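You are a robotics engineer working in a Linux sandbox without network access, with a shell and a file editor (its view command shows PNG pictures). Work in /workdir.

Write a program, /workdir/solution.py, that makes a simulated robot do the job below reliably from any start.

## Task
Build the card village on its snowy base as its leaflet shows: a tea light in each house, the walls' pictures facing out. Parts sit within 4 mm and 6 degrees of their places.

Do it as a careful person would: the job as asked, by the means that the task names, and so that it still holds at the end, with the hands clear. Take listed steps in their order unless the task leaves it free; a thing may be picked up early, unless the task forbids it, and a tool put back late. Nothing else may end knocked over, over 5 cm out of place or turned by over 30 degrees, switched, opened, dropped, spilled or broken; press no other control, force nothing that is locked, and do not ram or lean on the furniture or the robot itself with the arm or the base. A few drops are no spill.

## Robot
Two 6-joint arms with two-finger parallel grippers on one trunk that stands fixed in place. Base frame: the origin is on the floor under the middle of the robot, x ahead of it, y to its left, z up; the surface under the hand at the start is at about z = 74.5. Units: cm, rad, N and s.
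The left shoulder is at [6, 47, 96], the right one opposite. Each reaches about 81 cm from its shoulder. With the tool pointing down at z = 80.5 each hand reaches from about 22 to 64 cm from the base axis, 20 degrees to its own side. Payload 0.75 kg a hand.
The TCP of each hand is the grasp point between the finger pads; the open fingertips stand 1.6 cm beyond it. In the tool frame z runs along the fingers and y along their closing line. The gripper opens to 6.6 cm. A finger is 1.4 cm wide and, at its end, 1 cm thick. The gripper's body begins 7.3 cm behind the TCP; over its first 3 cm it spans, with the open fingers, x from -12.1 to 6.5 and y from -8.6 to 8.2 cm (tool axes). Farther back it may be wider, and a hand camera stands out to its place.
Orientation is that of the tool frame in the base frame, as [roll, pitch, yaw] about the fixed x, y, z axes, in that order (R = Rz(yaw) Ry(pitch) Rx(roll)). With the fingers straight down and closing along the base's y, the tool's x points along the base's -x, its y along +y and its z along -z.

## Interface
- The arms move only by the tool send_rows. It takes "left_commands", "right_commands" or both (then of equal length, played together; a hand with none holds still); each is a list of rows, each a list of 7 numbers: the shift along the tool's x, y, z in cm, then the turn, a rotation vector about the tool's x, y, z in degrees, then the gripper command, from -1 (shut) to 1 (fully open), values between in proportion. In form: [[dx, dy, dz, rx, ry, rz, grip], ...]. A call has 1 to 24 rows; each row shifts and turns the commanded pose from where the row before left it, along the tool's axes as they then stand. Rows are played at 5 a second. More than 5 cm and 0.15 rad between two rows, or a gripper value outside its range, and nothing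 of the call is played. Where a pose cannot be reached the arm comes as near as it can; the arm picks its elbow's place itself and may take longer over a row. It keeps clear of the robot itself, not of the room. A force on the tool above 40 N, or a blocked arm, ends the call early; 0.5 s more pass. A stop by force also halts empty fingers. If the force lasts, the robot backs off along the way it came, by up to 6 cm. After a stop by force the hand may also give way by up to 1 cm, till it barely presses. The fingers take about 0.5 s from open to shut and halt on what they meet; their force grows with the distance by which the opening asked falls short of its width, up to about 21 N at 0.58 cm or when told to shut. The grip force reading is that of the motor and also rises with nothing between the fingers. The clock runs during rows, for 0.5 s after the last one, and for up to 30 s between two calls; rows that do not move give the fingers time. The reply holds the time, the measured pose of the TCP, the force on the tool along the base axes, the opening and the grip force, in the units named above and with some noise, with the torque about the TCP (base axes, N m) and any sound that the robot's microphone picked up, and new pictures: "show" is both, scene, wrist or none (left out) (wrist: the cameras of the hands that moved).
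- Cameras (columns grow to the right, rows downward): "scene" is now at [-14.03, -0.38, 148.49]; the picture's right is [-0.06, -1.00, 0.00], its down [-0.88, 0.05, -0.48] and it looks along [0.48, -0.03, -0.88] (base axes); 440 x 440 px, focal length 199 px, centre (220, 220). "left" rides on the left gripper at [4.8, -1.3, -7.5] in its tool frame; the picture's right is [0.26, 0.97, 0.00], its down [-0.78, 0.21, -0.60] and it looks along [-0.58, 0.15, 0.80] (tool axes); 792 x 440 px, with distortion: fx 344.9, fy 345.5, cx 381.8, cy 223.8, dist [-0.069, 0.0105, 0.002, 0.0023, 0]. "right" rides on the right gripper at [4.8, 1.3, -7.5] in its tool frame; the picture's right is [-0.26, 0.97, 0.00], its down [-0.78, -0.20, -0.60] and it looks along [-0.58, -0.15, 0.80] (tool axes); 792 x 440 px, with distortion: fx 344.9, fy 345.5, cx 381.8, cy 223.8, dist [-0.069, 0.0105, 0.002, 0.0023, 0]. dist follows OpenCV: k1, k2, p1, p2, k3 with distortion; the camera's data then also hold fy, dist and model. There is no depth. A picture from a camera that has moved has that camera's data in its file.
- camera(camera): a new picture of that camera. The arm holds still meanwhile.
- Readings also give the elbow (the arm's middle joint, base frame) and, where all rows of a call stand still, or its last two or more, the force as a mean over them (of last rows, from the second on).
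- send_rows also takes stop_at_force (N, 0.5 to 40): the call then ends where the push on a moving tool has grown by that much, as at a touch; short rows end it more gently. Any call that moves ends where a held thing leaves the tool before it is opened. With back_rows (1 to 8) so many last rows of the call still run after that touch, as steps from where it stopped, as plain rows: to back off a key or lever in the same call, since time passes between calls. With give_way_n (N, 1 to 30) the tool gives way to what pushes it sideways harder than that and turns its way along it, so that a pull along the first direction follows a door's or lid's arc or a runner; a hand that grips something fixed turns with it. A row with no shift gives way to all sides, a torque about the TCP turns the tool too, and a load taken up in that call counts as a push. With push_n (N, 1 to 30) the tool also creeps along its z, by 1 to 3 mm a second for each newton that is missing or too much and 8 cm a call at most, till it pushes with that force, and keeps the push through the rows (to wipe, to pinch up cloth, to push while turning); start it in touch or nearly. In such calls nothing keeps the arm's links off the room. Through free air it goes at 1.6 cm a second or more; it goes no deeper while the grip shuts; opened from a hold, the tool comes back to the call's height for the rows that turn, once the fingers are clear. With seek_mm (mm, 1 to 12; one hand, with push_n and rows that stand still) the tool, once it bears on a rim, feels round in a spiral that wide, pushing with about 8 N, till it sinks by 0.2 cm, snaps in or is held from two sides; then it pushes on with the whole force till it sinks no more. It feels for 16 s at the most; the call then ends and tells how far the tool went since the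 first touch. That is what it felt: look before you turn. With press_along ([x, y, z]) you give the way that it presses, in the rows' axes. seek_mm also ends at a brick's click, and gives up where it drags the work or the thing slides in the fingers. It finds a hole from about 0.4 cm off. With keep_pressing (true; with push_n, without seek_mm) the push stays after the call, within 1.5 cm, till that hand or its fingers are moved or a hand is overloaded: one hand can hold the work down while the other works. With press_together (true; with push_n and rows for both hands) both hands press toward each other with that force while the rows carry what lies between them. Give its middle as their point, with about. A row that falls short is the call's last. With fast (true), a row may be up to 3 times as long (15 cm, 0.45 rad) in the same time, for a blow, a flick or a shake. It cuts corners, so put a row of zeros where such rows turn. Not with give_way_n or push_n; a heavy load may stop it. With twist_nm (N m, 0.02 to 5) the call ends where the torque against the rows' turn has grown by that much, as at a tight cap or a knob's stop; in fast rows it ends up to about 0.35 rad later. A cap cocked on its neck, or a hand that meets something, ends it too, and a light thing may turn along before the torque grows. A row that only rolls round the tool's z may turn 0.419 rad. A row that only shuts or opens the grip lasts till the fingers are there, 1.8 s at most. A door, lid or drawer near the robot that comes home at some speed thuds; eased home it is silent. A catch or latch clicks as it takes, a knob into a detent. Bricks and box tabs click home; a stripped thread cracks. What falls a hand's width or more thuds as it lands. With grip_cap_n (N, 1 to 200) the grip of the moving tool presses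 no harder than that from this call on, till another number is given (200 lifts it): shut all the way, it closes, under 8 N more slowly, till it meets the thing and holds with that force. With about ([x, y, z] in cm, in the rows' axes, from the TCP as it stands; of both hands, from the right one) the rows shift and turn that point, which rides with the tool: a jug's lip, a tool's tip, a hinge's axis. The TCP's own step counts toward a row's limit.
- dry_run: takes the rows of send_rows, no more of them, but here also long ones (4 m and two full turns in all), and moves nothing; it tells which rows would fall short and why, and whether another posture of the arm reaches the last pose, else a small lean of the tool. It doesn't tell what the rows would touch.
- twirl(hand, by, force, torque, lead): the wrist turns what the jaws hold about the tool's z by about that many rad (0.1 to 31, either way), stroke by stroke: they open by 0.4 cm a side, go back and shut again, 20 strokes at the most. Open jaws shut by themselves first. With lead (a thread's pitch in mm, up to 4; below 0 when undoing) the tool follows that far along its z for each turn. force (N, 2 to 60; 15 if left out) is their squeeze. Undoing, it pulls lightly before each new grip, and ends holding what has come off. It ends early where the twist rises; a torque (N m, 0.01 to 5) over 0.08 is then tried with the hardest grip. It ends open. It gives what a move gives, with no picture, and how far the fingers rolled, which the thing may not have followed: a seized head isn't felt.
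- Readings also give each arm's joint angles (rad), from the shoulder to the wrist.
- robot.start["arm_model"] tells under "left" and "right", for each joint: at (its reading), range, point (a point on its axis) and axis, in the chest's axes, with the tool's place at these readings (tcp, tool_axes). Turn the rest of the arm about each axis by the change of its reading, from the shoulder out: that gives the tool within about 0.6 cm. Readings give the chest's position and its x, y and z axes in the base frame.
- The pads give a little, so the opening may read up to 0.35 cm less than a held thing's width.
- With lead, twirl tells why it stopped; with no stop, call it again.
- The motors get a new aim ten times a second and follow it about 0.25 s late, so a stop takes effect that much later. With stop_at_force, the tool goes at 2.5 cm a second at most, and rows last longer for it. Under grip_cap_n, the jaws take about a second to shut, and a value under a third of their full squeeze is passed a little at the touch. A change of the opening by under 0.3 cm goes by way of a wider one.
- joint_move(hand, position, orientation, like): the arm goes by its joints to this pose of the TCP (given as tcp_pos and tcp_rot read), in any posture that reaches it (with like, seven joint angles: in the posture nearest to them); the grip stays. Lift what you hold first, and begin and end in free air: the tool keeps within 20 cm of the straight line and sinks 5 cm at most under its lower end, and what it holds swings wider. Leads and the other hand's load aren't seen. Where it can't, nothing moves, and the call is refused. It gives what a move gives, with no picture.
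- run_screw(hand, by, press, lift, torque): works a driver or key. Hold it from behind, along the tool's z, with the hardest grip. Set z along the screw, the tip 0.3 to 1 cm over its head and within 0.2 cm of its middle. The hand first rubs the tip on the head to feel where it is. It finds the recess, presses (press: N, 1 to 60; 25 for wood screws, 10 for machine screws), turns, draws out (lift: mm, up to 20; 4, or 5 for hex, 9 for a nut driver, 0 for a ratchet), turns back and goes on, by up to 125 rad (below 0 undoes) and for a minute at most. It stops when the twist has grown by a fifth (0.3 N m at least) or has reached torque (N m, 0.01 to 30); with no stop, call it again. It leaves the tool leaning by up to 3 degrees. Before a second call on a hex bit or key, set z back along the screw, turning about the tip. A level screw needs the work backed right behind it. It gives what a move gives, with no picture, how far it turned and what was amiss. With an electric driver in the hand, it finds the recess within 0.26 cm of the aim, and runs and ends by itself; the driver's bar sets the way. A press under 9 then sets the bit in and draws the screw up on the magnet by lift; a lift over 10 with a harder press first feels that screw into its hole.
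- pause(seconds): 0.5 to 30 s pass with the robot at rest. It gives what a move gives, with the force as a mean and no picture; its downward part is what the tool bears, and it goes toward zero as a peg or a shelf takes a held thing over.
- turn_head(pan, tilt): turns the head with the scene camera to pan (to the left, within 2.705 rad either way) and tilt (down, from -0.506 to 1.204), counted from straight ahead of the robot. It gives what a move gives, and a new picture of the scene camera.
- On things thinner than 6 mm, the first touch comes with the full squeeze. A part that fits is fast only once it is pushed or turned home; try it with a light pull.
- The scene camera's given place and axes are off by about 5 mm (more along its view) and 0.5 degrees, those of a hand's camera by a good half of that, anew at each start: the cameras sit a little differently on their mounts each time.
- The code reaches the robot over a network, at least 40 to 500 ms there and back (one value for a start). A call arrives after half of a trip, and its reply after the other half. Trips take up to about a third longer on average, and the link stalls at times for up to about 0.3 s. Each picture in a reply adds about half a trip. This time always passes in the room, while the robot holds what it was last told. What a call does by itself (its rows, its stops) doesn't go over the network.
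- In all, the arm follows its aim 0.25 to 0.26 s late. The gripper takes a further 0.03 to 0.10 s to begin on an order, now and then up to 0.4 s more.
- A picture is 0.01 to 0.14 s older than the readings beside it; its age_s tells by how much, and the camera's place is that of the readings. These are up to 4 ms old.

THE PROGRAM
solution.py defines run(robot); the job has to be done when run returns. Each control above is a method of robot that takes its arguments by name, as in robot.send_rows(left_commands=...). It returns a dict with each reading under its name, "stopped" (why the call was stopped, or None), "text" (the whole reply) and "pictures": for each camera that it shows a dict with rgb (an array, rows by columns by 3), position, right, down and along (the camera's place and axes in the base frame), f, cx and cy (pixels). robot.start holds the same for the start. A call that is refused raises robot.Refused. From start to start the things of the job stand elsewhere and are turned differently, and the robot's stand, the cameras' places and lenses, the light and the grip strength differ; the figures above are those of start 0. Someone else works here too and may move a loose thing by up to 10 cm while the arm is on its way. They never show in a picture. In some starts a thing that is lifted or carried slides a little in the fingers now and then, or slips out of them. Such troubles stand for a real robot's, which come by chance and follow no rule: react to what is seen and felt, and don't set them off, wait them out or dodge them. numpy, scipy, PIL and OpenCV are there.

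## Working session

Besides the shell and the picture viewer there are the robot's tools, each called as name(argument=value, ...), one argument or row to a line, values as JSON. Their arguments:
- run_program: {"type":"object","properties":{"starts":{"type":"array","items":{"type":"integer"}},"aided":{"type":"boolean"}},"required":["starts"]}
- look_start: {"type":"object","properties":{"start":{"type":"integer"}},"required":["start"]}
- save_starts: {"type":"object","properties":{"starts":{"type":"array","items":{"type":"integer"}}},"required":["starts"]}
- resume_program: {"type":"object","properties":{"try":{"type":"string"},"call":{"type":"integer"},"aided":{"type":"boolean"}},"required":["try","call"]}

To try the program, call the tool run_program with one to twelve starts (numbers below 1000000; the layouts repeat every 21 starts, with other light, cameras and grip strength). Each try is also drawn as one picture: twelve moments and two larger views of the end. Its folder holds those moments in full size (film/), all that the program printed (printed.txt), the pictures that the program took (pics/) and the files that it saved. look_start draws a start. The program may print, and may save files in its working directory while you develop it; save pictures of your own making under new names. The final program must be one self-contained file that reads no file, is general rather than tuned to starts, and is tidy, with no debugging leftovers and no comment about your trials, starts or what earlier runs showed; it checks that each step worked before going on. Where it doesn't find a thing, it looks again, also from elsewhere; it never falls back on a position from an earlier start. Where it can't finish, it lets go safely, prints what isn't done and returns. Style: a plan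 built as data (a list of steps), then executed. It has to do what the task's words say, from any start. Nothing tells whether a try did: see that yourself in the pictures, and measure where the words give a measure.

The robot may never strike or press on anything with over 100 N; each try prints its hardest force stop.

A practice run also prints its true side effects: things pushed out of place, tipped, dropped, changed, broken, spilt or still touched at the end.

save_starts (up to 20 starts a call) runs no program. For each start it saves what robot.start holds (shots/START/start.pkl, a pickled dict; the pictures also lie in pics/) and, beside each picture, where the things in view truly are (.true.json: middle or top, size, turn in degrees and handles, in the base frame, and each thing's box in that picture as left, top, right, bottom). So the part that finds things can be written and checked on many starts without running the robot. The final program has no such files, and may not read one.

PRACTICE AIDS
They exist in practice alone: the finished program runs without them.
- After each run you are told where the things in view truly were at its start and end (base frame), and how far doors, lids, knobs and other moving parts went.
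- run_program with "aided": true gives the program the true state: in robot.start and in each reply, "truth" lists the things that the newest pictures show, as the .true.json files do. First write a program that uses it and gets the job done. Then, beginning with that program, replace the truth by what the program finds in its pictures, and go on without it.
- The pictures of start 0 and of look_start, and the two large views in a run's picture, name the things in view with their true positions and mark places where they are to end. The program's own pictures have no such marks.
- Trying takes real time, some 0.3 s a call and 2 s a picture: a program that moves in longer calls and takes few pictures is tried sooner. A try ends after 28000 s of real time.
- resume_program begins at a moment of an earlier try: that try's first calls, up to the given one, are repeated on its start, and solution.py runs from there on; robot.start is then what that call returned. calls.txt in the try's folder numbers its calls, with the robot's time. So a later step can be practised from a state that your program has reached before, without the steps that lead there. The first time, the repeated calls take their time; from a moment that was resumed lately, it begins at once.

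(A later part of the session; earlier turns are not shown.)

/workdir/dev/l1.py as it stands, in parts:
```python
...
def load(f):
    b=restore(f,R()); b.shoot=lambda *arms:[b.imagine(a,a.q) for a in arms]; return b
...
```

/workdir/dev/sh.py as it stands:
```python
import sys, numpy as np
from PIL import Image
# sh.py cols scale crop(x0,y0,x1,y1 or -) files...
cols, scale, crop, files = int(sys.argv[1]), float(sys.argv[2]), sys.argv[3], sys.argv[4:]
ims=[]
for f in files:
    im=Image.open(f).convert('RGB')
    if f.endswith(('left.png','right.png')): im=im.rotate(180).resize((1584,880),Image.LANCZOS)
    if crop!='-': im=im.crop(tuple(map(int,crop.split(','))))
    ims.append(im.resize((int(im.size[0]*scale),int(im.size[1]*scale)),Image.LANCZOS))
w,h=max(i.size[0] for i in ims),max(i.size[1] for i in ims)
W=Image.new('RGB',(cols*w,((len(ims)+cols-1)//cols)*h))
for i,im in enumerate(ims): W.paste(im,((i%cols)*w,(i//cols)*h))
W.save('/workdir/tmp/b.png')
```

View /workdir/tmp/a.png

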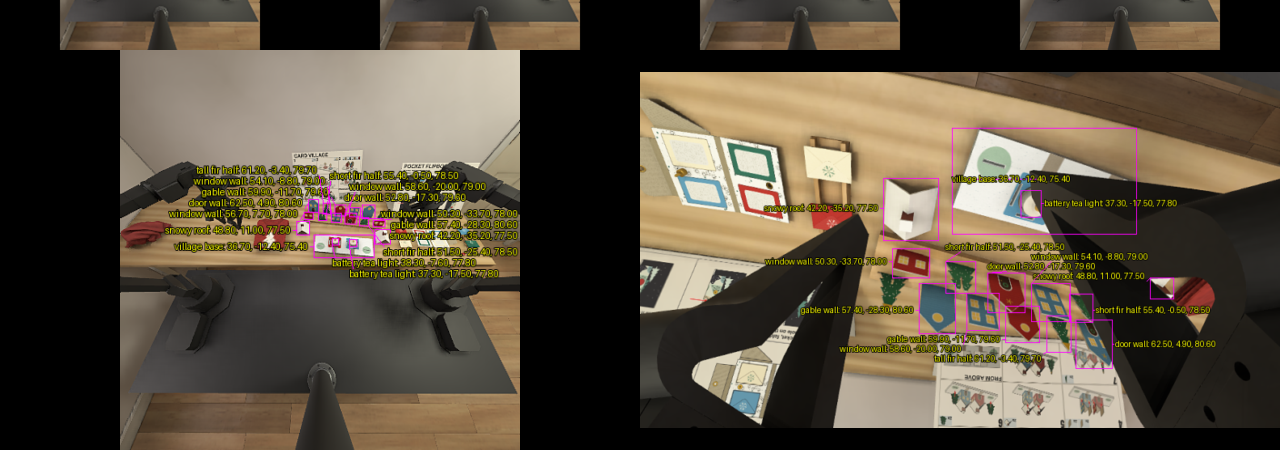

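```bash
cd /workdir && awk '$1>=455 && $1<=545' runs/021_start4/notes.txt | cut -c1-150 | grep -v candidate | head -50; grep candidate runs/021_start4/notes.txt | awk '$1>490' | sort -k1,1n -k5,5nr | awk '{if(c[$1]++<2)print}'| cut -c1-120; echo; awk '$1>=370 && $1<=420' runs/021_start13/notes.txt | cut -c1-150 | grep -E "LEG|load|resight|TROUBLE|hover"; awk '$1>=281 && $1<=370' runs/021_start23/notes.txt | cut -c1-150 | grep -E "LEG|load|resight|TROUBLE|hover|placed"
```

```text
457 shut 0.19 [-0.01 -0.07 0.07 0.02 0.05 0.14]
464 load [18 20] [94 112] 0.19
464 hover [0.09 0.13 0.04 -0.05 -0.27 0.31] hold [-0.05 0.01 -0.02 -0.02 -0.05 0.19]
465 way [-0.11 0.21 0.49 0.18 0.34 -0.31] 0.51
466 way [-0.07 0.06 0.01 0.11 0.37 -0.35] 0.12
467 way [0.00 0.38 0.38 0.61 0.24 -0.42] 0.30
468 way [-0.02 0.36 0.41 0.65 0.44 -0.40] 0.50
469 load [11 21] [98 176] 0.19
469 settled 0.93 [-0.02 0.28 1.58 0.52 0.36 -0.36]
470 plunged [0.13 -0.16 0.69 -0.58 -0.24 -0.20] 0.28
471 sunk [0.05 -0.05 0.24 -0.56 -0.24 0.01] 0.38
472 wriggled [-0.01 -0.05 -0.02 -0.68 -0.13 -0.12] 0.25
473 load [12 20] [87 160] 0.19
473 in [0.01 -0.03 0.05 -0.44 0.48 -0.21]
477 placed [161 242] [0.02 -0.02 -0.03 -0.24 -0.02 -0.11]
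477 DONE blue window
477 LEG blue window right [-0.00 0.00 -6.60 -68.88 0.00 -166.30] 3.41
485 before blue window [42 46]
490 shut 0.20 [-0.23 -0.14 -0.14 -0.53 0.29 -0.33]
497 doubted rack 49 428
497 load [22 27] [149 189] 0.19
497 TROUBLE the rack is not where it was
522 TROUBLE the rack is not to be found
536 found rack [1.93 -1.17 -0.04 0.01 -0.01 -0.18]
536 schedule ['blue window:2.9', 'red window:4.1']
536 LEG blue window right [0.12 0.06 -6.88 57.73 -0.28 170.23] 2.92
544 load [24 26] [176 191] 0.19
544 hover [-0.28 -0.18 -0.96 -1.04 3.77 0.34] hold [-0.66 0.02 -0.25 -0.04 4.41 0.11]
545 way [0.22 -0.20 -0.32 -0.32 -0.41 0.62] 0.30
503 candidate rack 0.07 68 260 [55.17 -3.72 -82.80]
503 candidate rack 0.05 43 313 [56.33 -0.76 97.82]
506 candidate rack 0.08 104 579 [49.37 -0.77 90.56]
506 candidate rack 0.07 83 732 [53.04 -11.83 104.03]
511 candidate rack 0.07 203 1000 [48.49 -0.50 93.00]
511 candidate rack 0.11 127 707 [52.15 8.86 -87.04]
516 candidate rack 0.09 150 1248 [51.65 -0.59 75.10]
516 candidate rack 0.10 93 978 [55.26 7.24 -82.49]
522 candidate rack 0.09 323 1616 [54.36 -2.24 -91.65]
522 candidate rack 0.11 188 1412 [52.02 10.22 -84.80]
528 candidate rack 0.11 64 730 [65.29 -5.26 -15.07]
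528 candidate rack 0.11 58 843 [62.32 -10.73 -12.01]
531 candidate rack 0.11 101 1221 [67.02 -9.40 -9.78]
531 candidate rack 0.11 94 1175 [62.52 -11.26 -10.23]
536 candidate rack 0.32 472 689 [54.80 -2.55 -87.19]
536 candidate rack 0.13 106 1513 [63.97 -5.53 -14.37]

372 load [4 6] [29 32] 0.18
372 hover [0.11 0.18 -0.04 -0.11 -0.21 0.03] hold [-0.02 -0.00 -0.09 -0.15 -0.21 -0.05]
379 load [4 6] [18 28] 0.18
382 resight blue window 5 11 14.50 [0.00 0.00 0.00 0.00 0.00 0.00]
382 load [4 6] [1 5] 0.18
387 TROUBLE the blue window is not seen in the fingers
387 LEG blue window right [0.65 -0.01 -7.48 -0.10 10.18 0.19] 2.38
394 load [5 6] [25 32] 0.18
394 hover [-0.06 0.06 -0.05 -0.23 0.12 -0.14] hold [0.00 -0.01 -0.08 0.02 0.03 0.08]
399 load [4 6] [12 23] 0.18
404 load [4 6] [0 0] 0.18
409 TROUBLE the blue window is not seen in the fingers
409 LEG blue window right [0.66 -0.00 -7.50 -0.05 10.22 0.01] 2.64
418 load [5 6] [191 209] 0.18
418 hover [0.27 0.13 -0.45 -0.01 0.23 -0.85] hold [-0.05 0.03 -0.02 0.35 0.33 -0.56]
281 LEG blue window right [0.68 0.00 -7.29 0.00 10.00 0.00] 1.97
294 load [3 5] [54 83] 0.16
294 hover [0.12 0.12 0.17 -0.27 -0.48 2.39] hold [0.02 0.01 0.21 -0.51 -0.38 2.12]
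299 resight blue window 28 94 44.40 [0.00 0.00 0.00 0.00 0.00 0.00]
299 load [2 5] [26 89] 0.16
304 resight blue window 13 90 24.90 [0.00 0.00 0.00 0.00 0.00 0.00]
304 load [2 5] [11 85] 0.17
309 TROUBLE the blue window is not seen in the fingers
309 LEG blue window right [0.62 -0.08 -7.01 -0.54 11.82 2.08] 1.79
316 load [2 5] [168 174] 0.16
316 hover [0.09 -0.27 -0.08 -0.26 1.62 -1.50] hold [-0.05 -0.04 -0.04 0.40 1.43 -1.82]
322 load [4 5] [155 173] 0.16
329 load [4 5] [135 157] 0.16
333 placed [184 205] [-0.02 -0.01 -0.04 -0.11 -0.02 -0.06]
333 LEG blue window right [0.68 0.00 -7.29 -15.69 0.00 -179.32] 2.16
351 load [31 34] [28 32] 0.18
351 hover [-0.34 0.04 0.02 0.41 0.02 0.29] hold [-0.03 -0.01 0.15 0.16 0.01 -0.26]
359 load [25 34] [20 26] 0.18
363 load [20 23] [11 15] 0.18
367 placed [16 67] [0.03 0.00 -0.00 -0.29 0.05 0.03]
367 resight blue window 16 67 87 [0.29 -0.12 -0.12 -5.02 -2.40 -0.61]
367 TROUBLE the blue window sits askew
367 LEG blue window right [-0.62 0.00 -7.28 0.00 -15.00 0.00] 2.33
```

```bash
cd /workdir && ls runs/021_start4/o04[789]* runs/021_start13/o03[78]* ; python dev/sh.py 3 0.4 - runs/021_start4/o0485_0.jpg runs/021_start4/o0497_0.jpg runs/021_start4/o0497_1.jpg runs/021_start13/o0372_1.jpg runs/021_start13/o0382_1.jpg runs/021_start23/o0363_1.jpg; python - <<'E'
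import pickle,numpy as np
np.set_printoptions(suppress=True,precision=1,linewidth=200)
for n,name,kw,r in pickle.load(open('/workdir/runs/021_start4/log.pkl','rb')):
    if 484<=n<=497: print(n,[k[0]+str(len(v)) for k,v in kw.items() if 'comm' in k],np.array(r['right_tcp_pos']),np.array(r['right_force']),np.array(r['left_tcp_pos']),np.array(r['left_force']))
E
```

```text
runs/021_start13/o0372_0.jpg
runs/021_start13/o0372_1.jpg
runs/021_start13/o0379_0.jpg
runs/021_start13/o0379_1.jpg
runs/021_start13/o0382_0.jpg
runs/021_start13/o0382_1.jpg
runs/021_start4/o0473_0.jpg
runs/021_start4/o0473_1.jpg
runs/021_start4/o0477_0.jpg
runs/021_start4/o0477_1.jpg
runs/021_start4/o0485_0.jpg
runs/021_start4/o0497_0.jpg
runs/021_start4/o0497_1.jpg
484 ['r9'] [ 58.1 -10.6  85.4] [-13.3  -4.7   1.8] [ 25.2  31.8 105.3] [ 0.2 -1.3  1.1]
485 ['r1'] [ 58.1 -10.6  85.4] [-12.9  -4.6   2.1] [ 25.2  31.8 105.3] [ 0.8 -1.4 -0.2]
486 ['r10'] [58.  -7.1 81.7] [-15.   -7.4   2.6] [ 25.2  31.8 105.3] [ 0.6 -1.7  0. ]
487 ['r3'] [58.1 -6.8 82. ] [-4.9 -2.3 -2.4] [ 25.2  31.8 105.3] [ 0.9 -1.3  0.4]
488 ['r3'] [57.9 -6.8 82.1] [ 7.9  2.7 -3.5] [ 25.2  31.8 105.3] [ 2.1 -0.7  0.8]
489 ['r3'] [58.2 -6.7 82.8] [-2.7 -1.2 -3.1] [ 25.2  31.8 105.3] [ 1.  -1.1  0.9]
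490 ['r3'] [58.2 -6.7 82.9] [15.4  7.5 -0.9] [ 25.2  31.8 105.3] [ 1.1 -1.   0.7]
491 ['r6'] [57.9 -7.1 83.4] [ 5.2  2.5 -7.4] [ 25.2  31.8 105.3] [ 0.7 -1.3 -0.4]
492 ['r24'] [ 50.7 -20.4  96.5] [ 9.6  3.9 -0.8] [ 25.2  31.8 105.3] [ 0.7 -1.9 -0.2]
493 ['r15'] [ 52.5 -22.   84.7] [-8.1 -2.   2.6] [ 25.2  31.8 105.3] [ 0.  -0.4 -0.2]
494 ['l24'] [ 52.5 -22.   84.7] [-6.5 -1.9  1.5] [ 39.3  12.2 103.1] [-4.1  5.4 -2.4]
495 ['l24'] [ 52.6 -22.1  84.7] [-3.9 -0.2  1.6] [ 43.1 -12.9  88.9] [-7.2 11.2  1.2]
496 ['l4'] [ 52.6 -22.1  84.7] [-4.6 -0.2  1.5] [ 43.1 -13.5  88.4] [-6.9 12.8  1.4]
497 ['r1', 'l1'] [ 52.7 -22.1  84.7] [-4.5 -0.4  1. ] [ 43.1 -13.5  88.4] [-7.  11.1  0.5]
```

View /workdir/tmp/b.png

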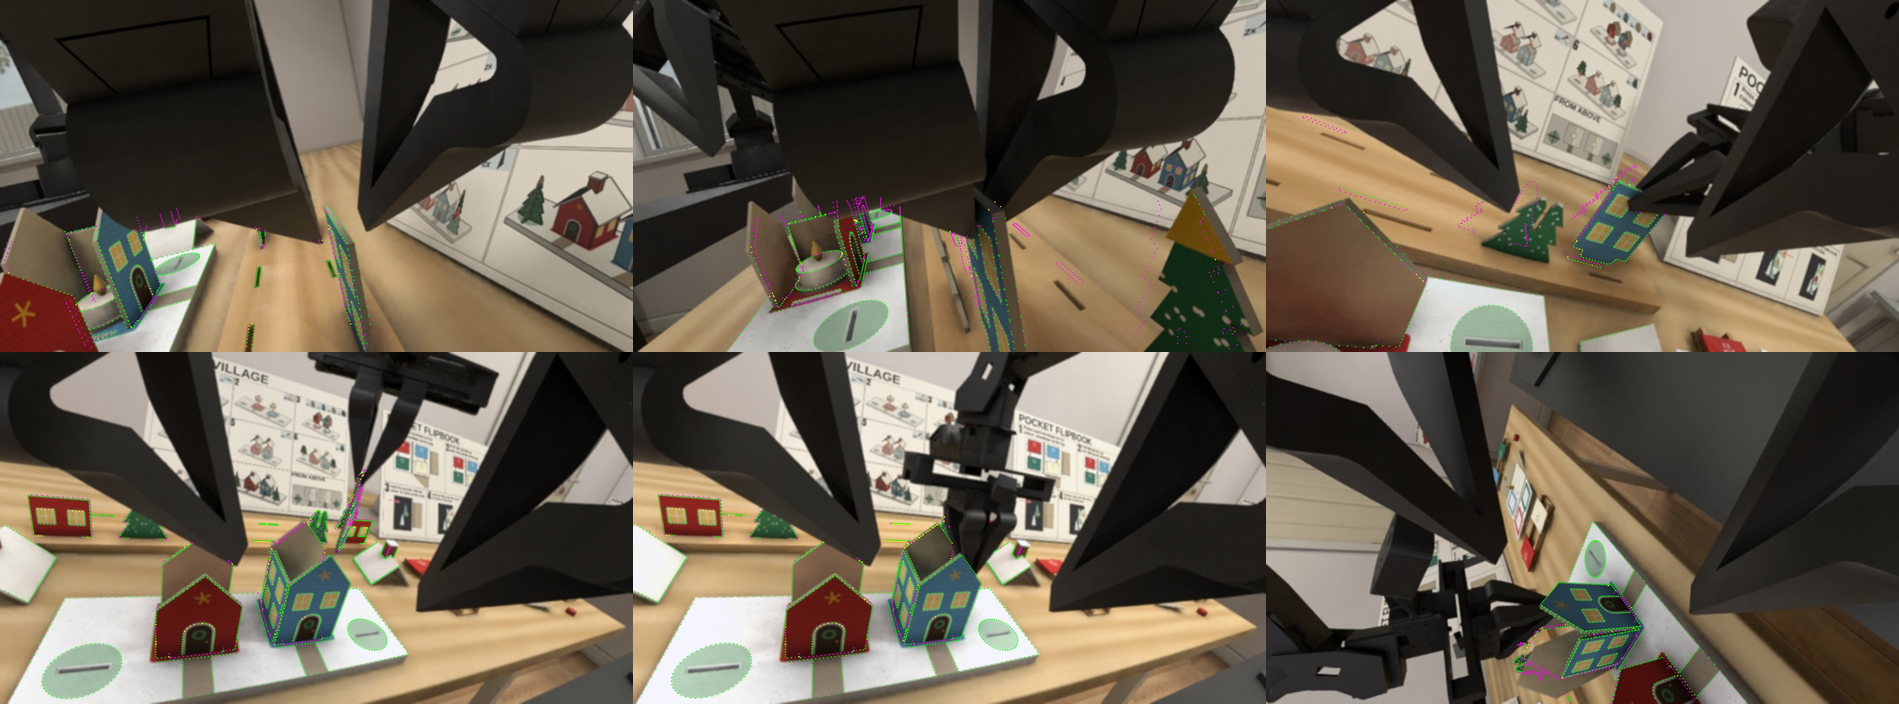

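```bash
cd /workdir && awk '$1>=539 && $1<=612' runs/021_start10/notes.txt | cut -c1-130; for s in 22 4 13 19 21 23; do awk '/LEG tall/{f=1} f' runs/021_start$s/notes.txt | grep -E "settled|plunged|slid|sunk|wriggled| in " | awk '{printf "%s ", $2; for(i=3;i<=NF;i++) if ($i ~ /^\[/) {printf "%s,%s,%s] ", $i, $(i+1), $(i+2)}; if ($2=="in") print ""; }'; done
```

```text
539 placed [102 131] [0.00 0.00 -0.01 -0.12 -0.06 0.06]
539 DONE red short
539 schedule ['tall:1.5', 'tall:2.2']
539 LEG tall right [-0.00 0.00 -8.60 0.00 0.00 0.00] 1.49
545 before tall [26 42]
549 shut 0.26 [0.07 0.13 0.12 -0.20 0.01 -0.18]
555 load [27 38] [117 141] 0.26
555 hover [-0.28 -0.25 0.18 -0.16 0.61 -0.07] hold [-0.07 0.02 0.08 -0.04 0.07 -0.04]
556 way [0.01 -0.20 0.21 -0.11 -0.18 0.20] 0.30
558 settled 0.56 [0.09 0.06 6.48 -0.17 -0.06 0.26]
559 plunged [0.18 0.21 5.97 -0.28 0.00 0.27] 0.31
560 slid [-0.15 -0.06 0.65 -0.04 0.08 0.13] 0.30
561 sunk [-0.04 -0.00 0.07 -0.31 0.44 -0.03] 0.21
562 load [27 38] [84 141] 0.26
562 in [0.00 0.03 0.12 -0.22 0.36 -0.24]
566 placed [134 225] [0.03 0.01 0.03 0.00 0.09 -0.06]
566 DONE blue tall
566 LEG tall left [-0.00 0.00 -7.90 0.00 -55.00 0.00] 2.25
572 before tall [24 26]
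575 shut 0.24 [-0.14 -0.02 -0.02 -0.33 0.59 0.19]
582 load [15 17] [114 130] 0.24
582 hover [-0.11 -0.15 -0.24 -0.03 -0.51 -0.27] hold [-0.03 0.02 -0.05 0.19 -0.38 -0.18]
583 way [-0.09 -0.15 -0.24 -0.10 0.05 -0.08] 0.15
585 settled 0.84 [0.15 -0.20 6.42 -0.51 -0.21 0.11]
586 plunged [-0.07 0.20 5.10 0.95 0.65 0.30] 0.23
587 slid [0.39 -0.48 1.14 -0.42 -0.83 0.23] 0.90
588 sunk [1.32 -0.79 0.98 -0.70 -1.49 0.78] 0.84
589 wriggled [1.48 -0.63 0.69 0.09 -1.50 0.77] 0.40
590 resight tall 29 89 67 [-0.98 0.19 0.23 1.31 11.19 -1.02]
591 load [12 18] [45 89] 0.26
591 in [0.22 -0.41 0.66 1.20 8.18 -0.10]
593 load [9 17] [106 130] 0.26
595 settled 0.54 [-0.06 0.05 6.30 0.04 -0.23 0.53]
596 plunged [-0.15 0.40 5.22 1.17 0.25 0.73] 0.26
597 slid [2.08 -0.87 3.41 -2.26 -3.36 1.21] 2.71
598 sunk [2.02 -2.98 3.52 -5.18 -2.82 0.49] 1.31
599 wriggled [1.84 -3.58 3.38 -5.36 -2.96 -0.10] 0.82
600 resight tall 25 109 40.50 [0.00 0.00 0.00 0.00 0.00 0.00]
600 load [8 16] [17 93] 0.25
602 TROUBLE the tall is not seen in the fingers
602 schedule ['tall:2.7']
602 LEG tall left [-0.55 0.06 -8.13 0.80 -62.61 -2.11] 2.74
608 resight tall 23 146 90 [-0.95 -0.11 0.43 -0.72 10.70 0.82]
609 load [7 15] [77 96] 0.25
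609 hover [-1.27 -0.29 0.58 -1.15 12.10 0.86] hold [-1.12 -0.07 0.49 -0.47 12.26 0.89]
609 TROUBLE the tall has slid in the fingers
609 schedule ['tall:3.2']
609 LEG tall left [-0.01 0.05 -7.82 1.11 -74.86 -0.99] 3.23
settled [-0.02,0.04,6.34] plunged [-0.28,-0.10,5.41] slid [-0.09,0.01,0.43] sunk [0.06,0.08,-0.03] in [0.00,0.08,-0.02] 
settled [0.15,-0.19,6.65] plunged [0.26,-0.19,5.79] slid [-0.05,-0.18,0.60] sunk [0.01,-0.10,0.05] in [0.01,-0.11,-0.10] 
settled [0.10,-0.04,6.19] plunged [0.08,-0.02,5.49] slid [-0.09,-0.02,0.42] sunk [0.08,0.12,-0.01] in [0.08,0.14,-0.06] 
settled [0.05,-0.03,6.29] plunged [0.14,-0.16,5.74] slid [0.05,-0.20,0.46] sunk [0.08,-0.14,0.04] in [0.01,-0.12,0.06] 
settled [-0.04,-0.05,6.34] plunged [-0.05,0.15,5.65] slid [0.10,-0.08,0.51] sunk [-0.09,-0.30,0.10] in [-0.08,-0.24,0.01] 
settled [-0.10,-0.02,6.19] plunged [-0.07,0.25,5.51] slid [-0.11,-0.02,0.10] sunk [-0.11,-0.05,-0.05] in [-0.15,-0.06,-0.04] 
settled [0.15,0.24,6.76] plunged [0.12,0.18,6.05] slid [0.11,0.09,0.81] sunk [0.23,0.19,0.75] wriggled [0.36,0.14,0.11] in [0.18,0.12,0.06] 
settled [0.03,-0.05,6.27] plunged [-0.10,0.12,5.72] slid [-0.04,0.15,0.48] sunk [-0.16,0.21,0.12] in [-0.10,0.21,0.02] 
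settled [0.62,0.00,6.46] plunged [0.23,-0.29,5.33] slid [0.14,0.15,0.49] sunk [0.28,0.22,0.08] in [0.25,0.20,0.08] 
settled [-0.09,-0.16,6.50] plunged [-0.01,-0.18,6.17] slid [-0.01,-0.15,0.67] sunk [-0.03,0.05,0.03] in [-0.09,0.02,0.09] 
settled [0.09,-0.06,6.41] plunged [-0.33,-0.50,4.50] slid [0.02,-0.06,-0.02] sunk [0.04,-0.01,-0.03] in [0.01,-0.01,-0.11] 
settled [0.16,0.33,6.68] plunged [-0.23,-0.53,5.09] slid [0.25,0.02,0.30] sunk [0.50,0.28,-0.01] in [0.11,0.27,0.15] 
"solution.py", "solution.py", "solution.py", TROUBLE "solution.py", "solution.py", "solution.py", "solution.py", "solution.py", Trouble(f"the the "solution.py", "solution.py", "solution.py", "solution.py", "solution.py", "solution.py", "solution.py", "solution.py", "solution.py", "solution.py", "solution.py", "solution.py", "solution.py", "solution.py", "solution.py", "solution.py", "solution.py", "solution.py", "solution.py", "solution.py", 
```

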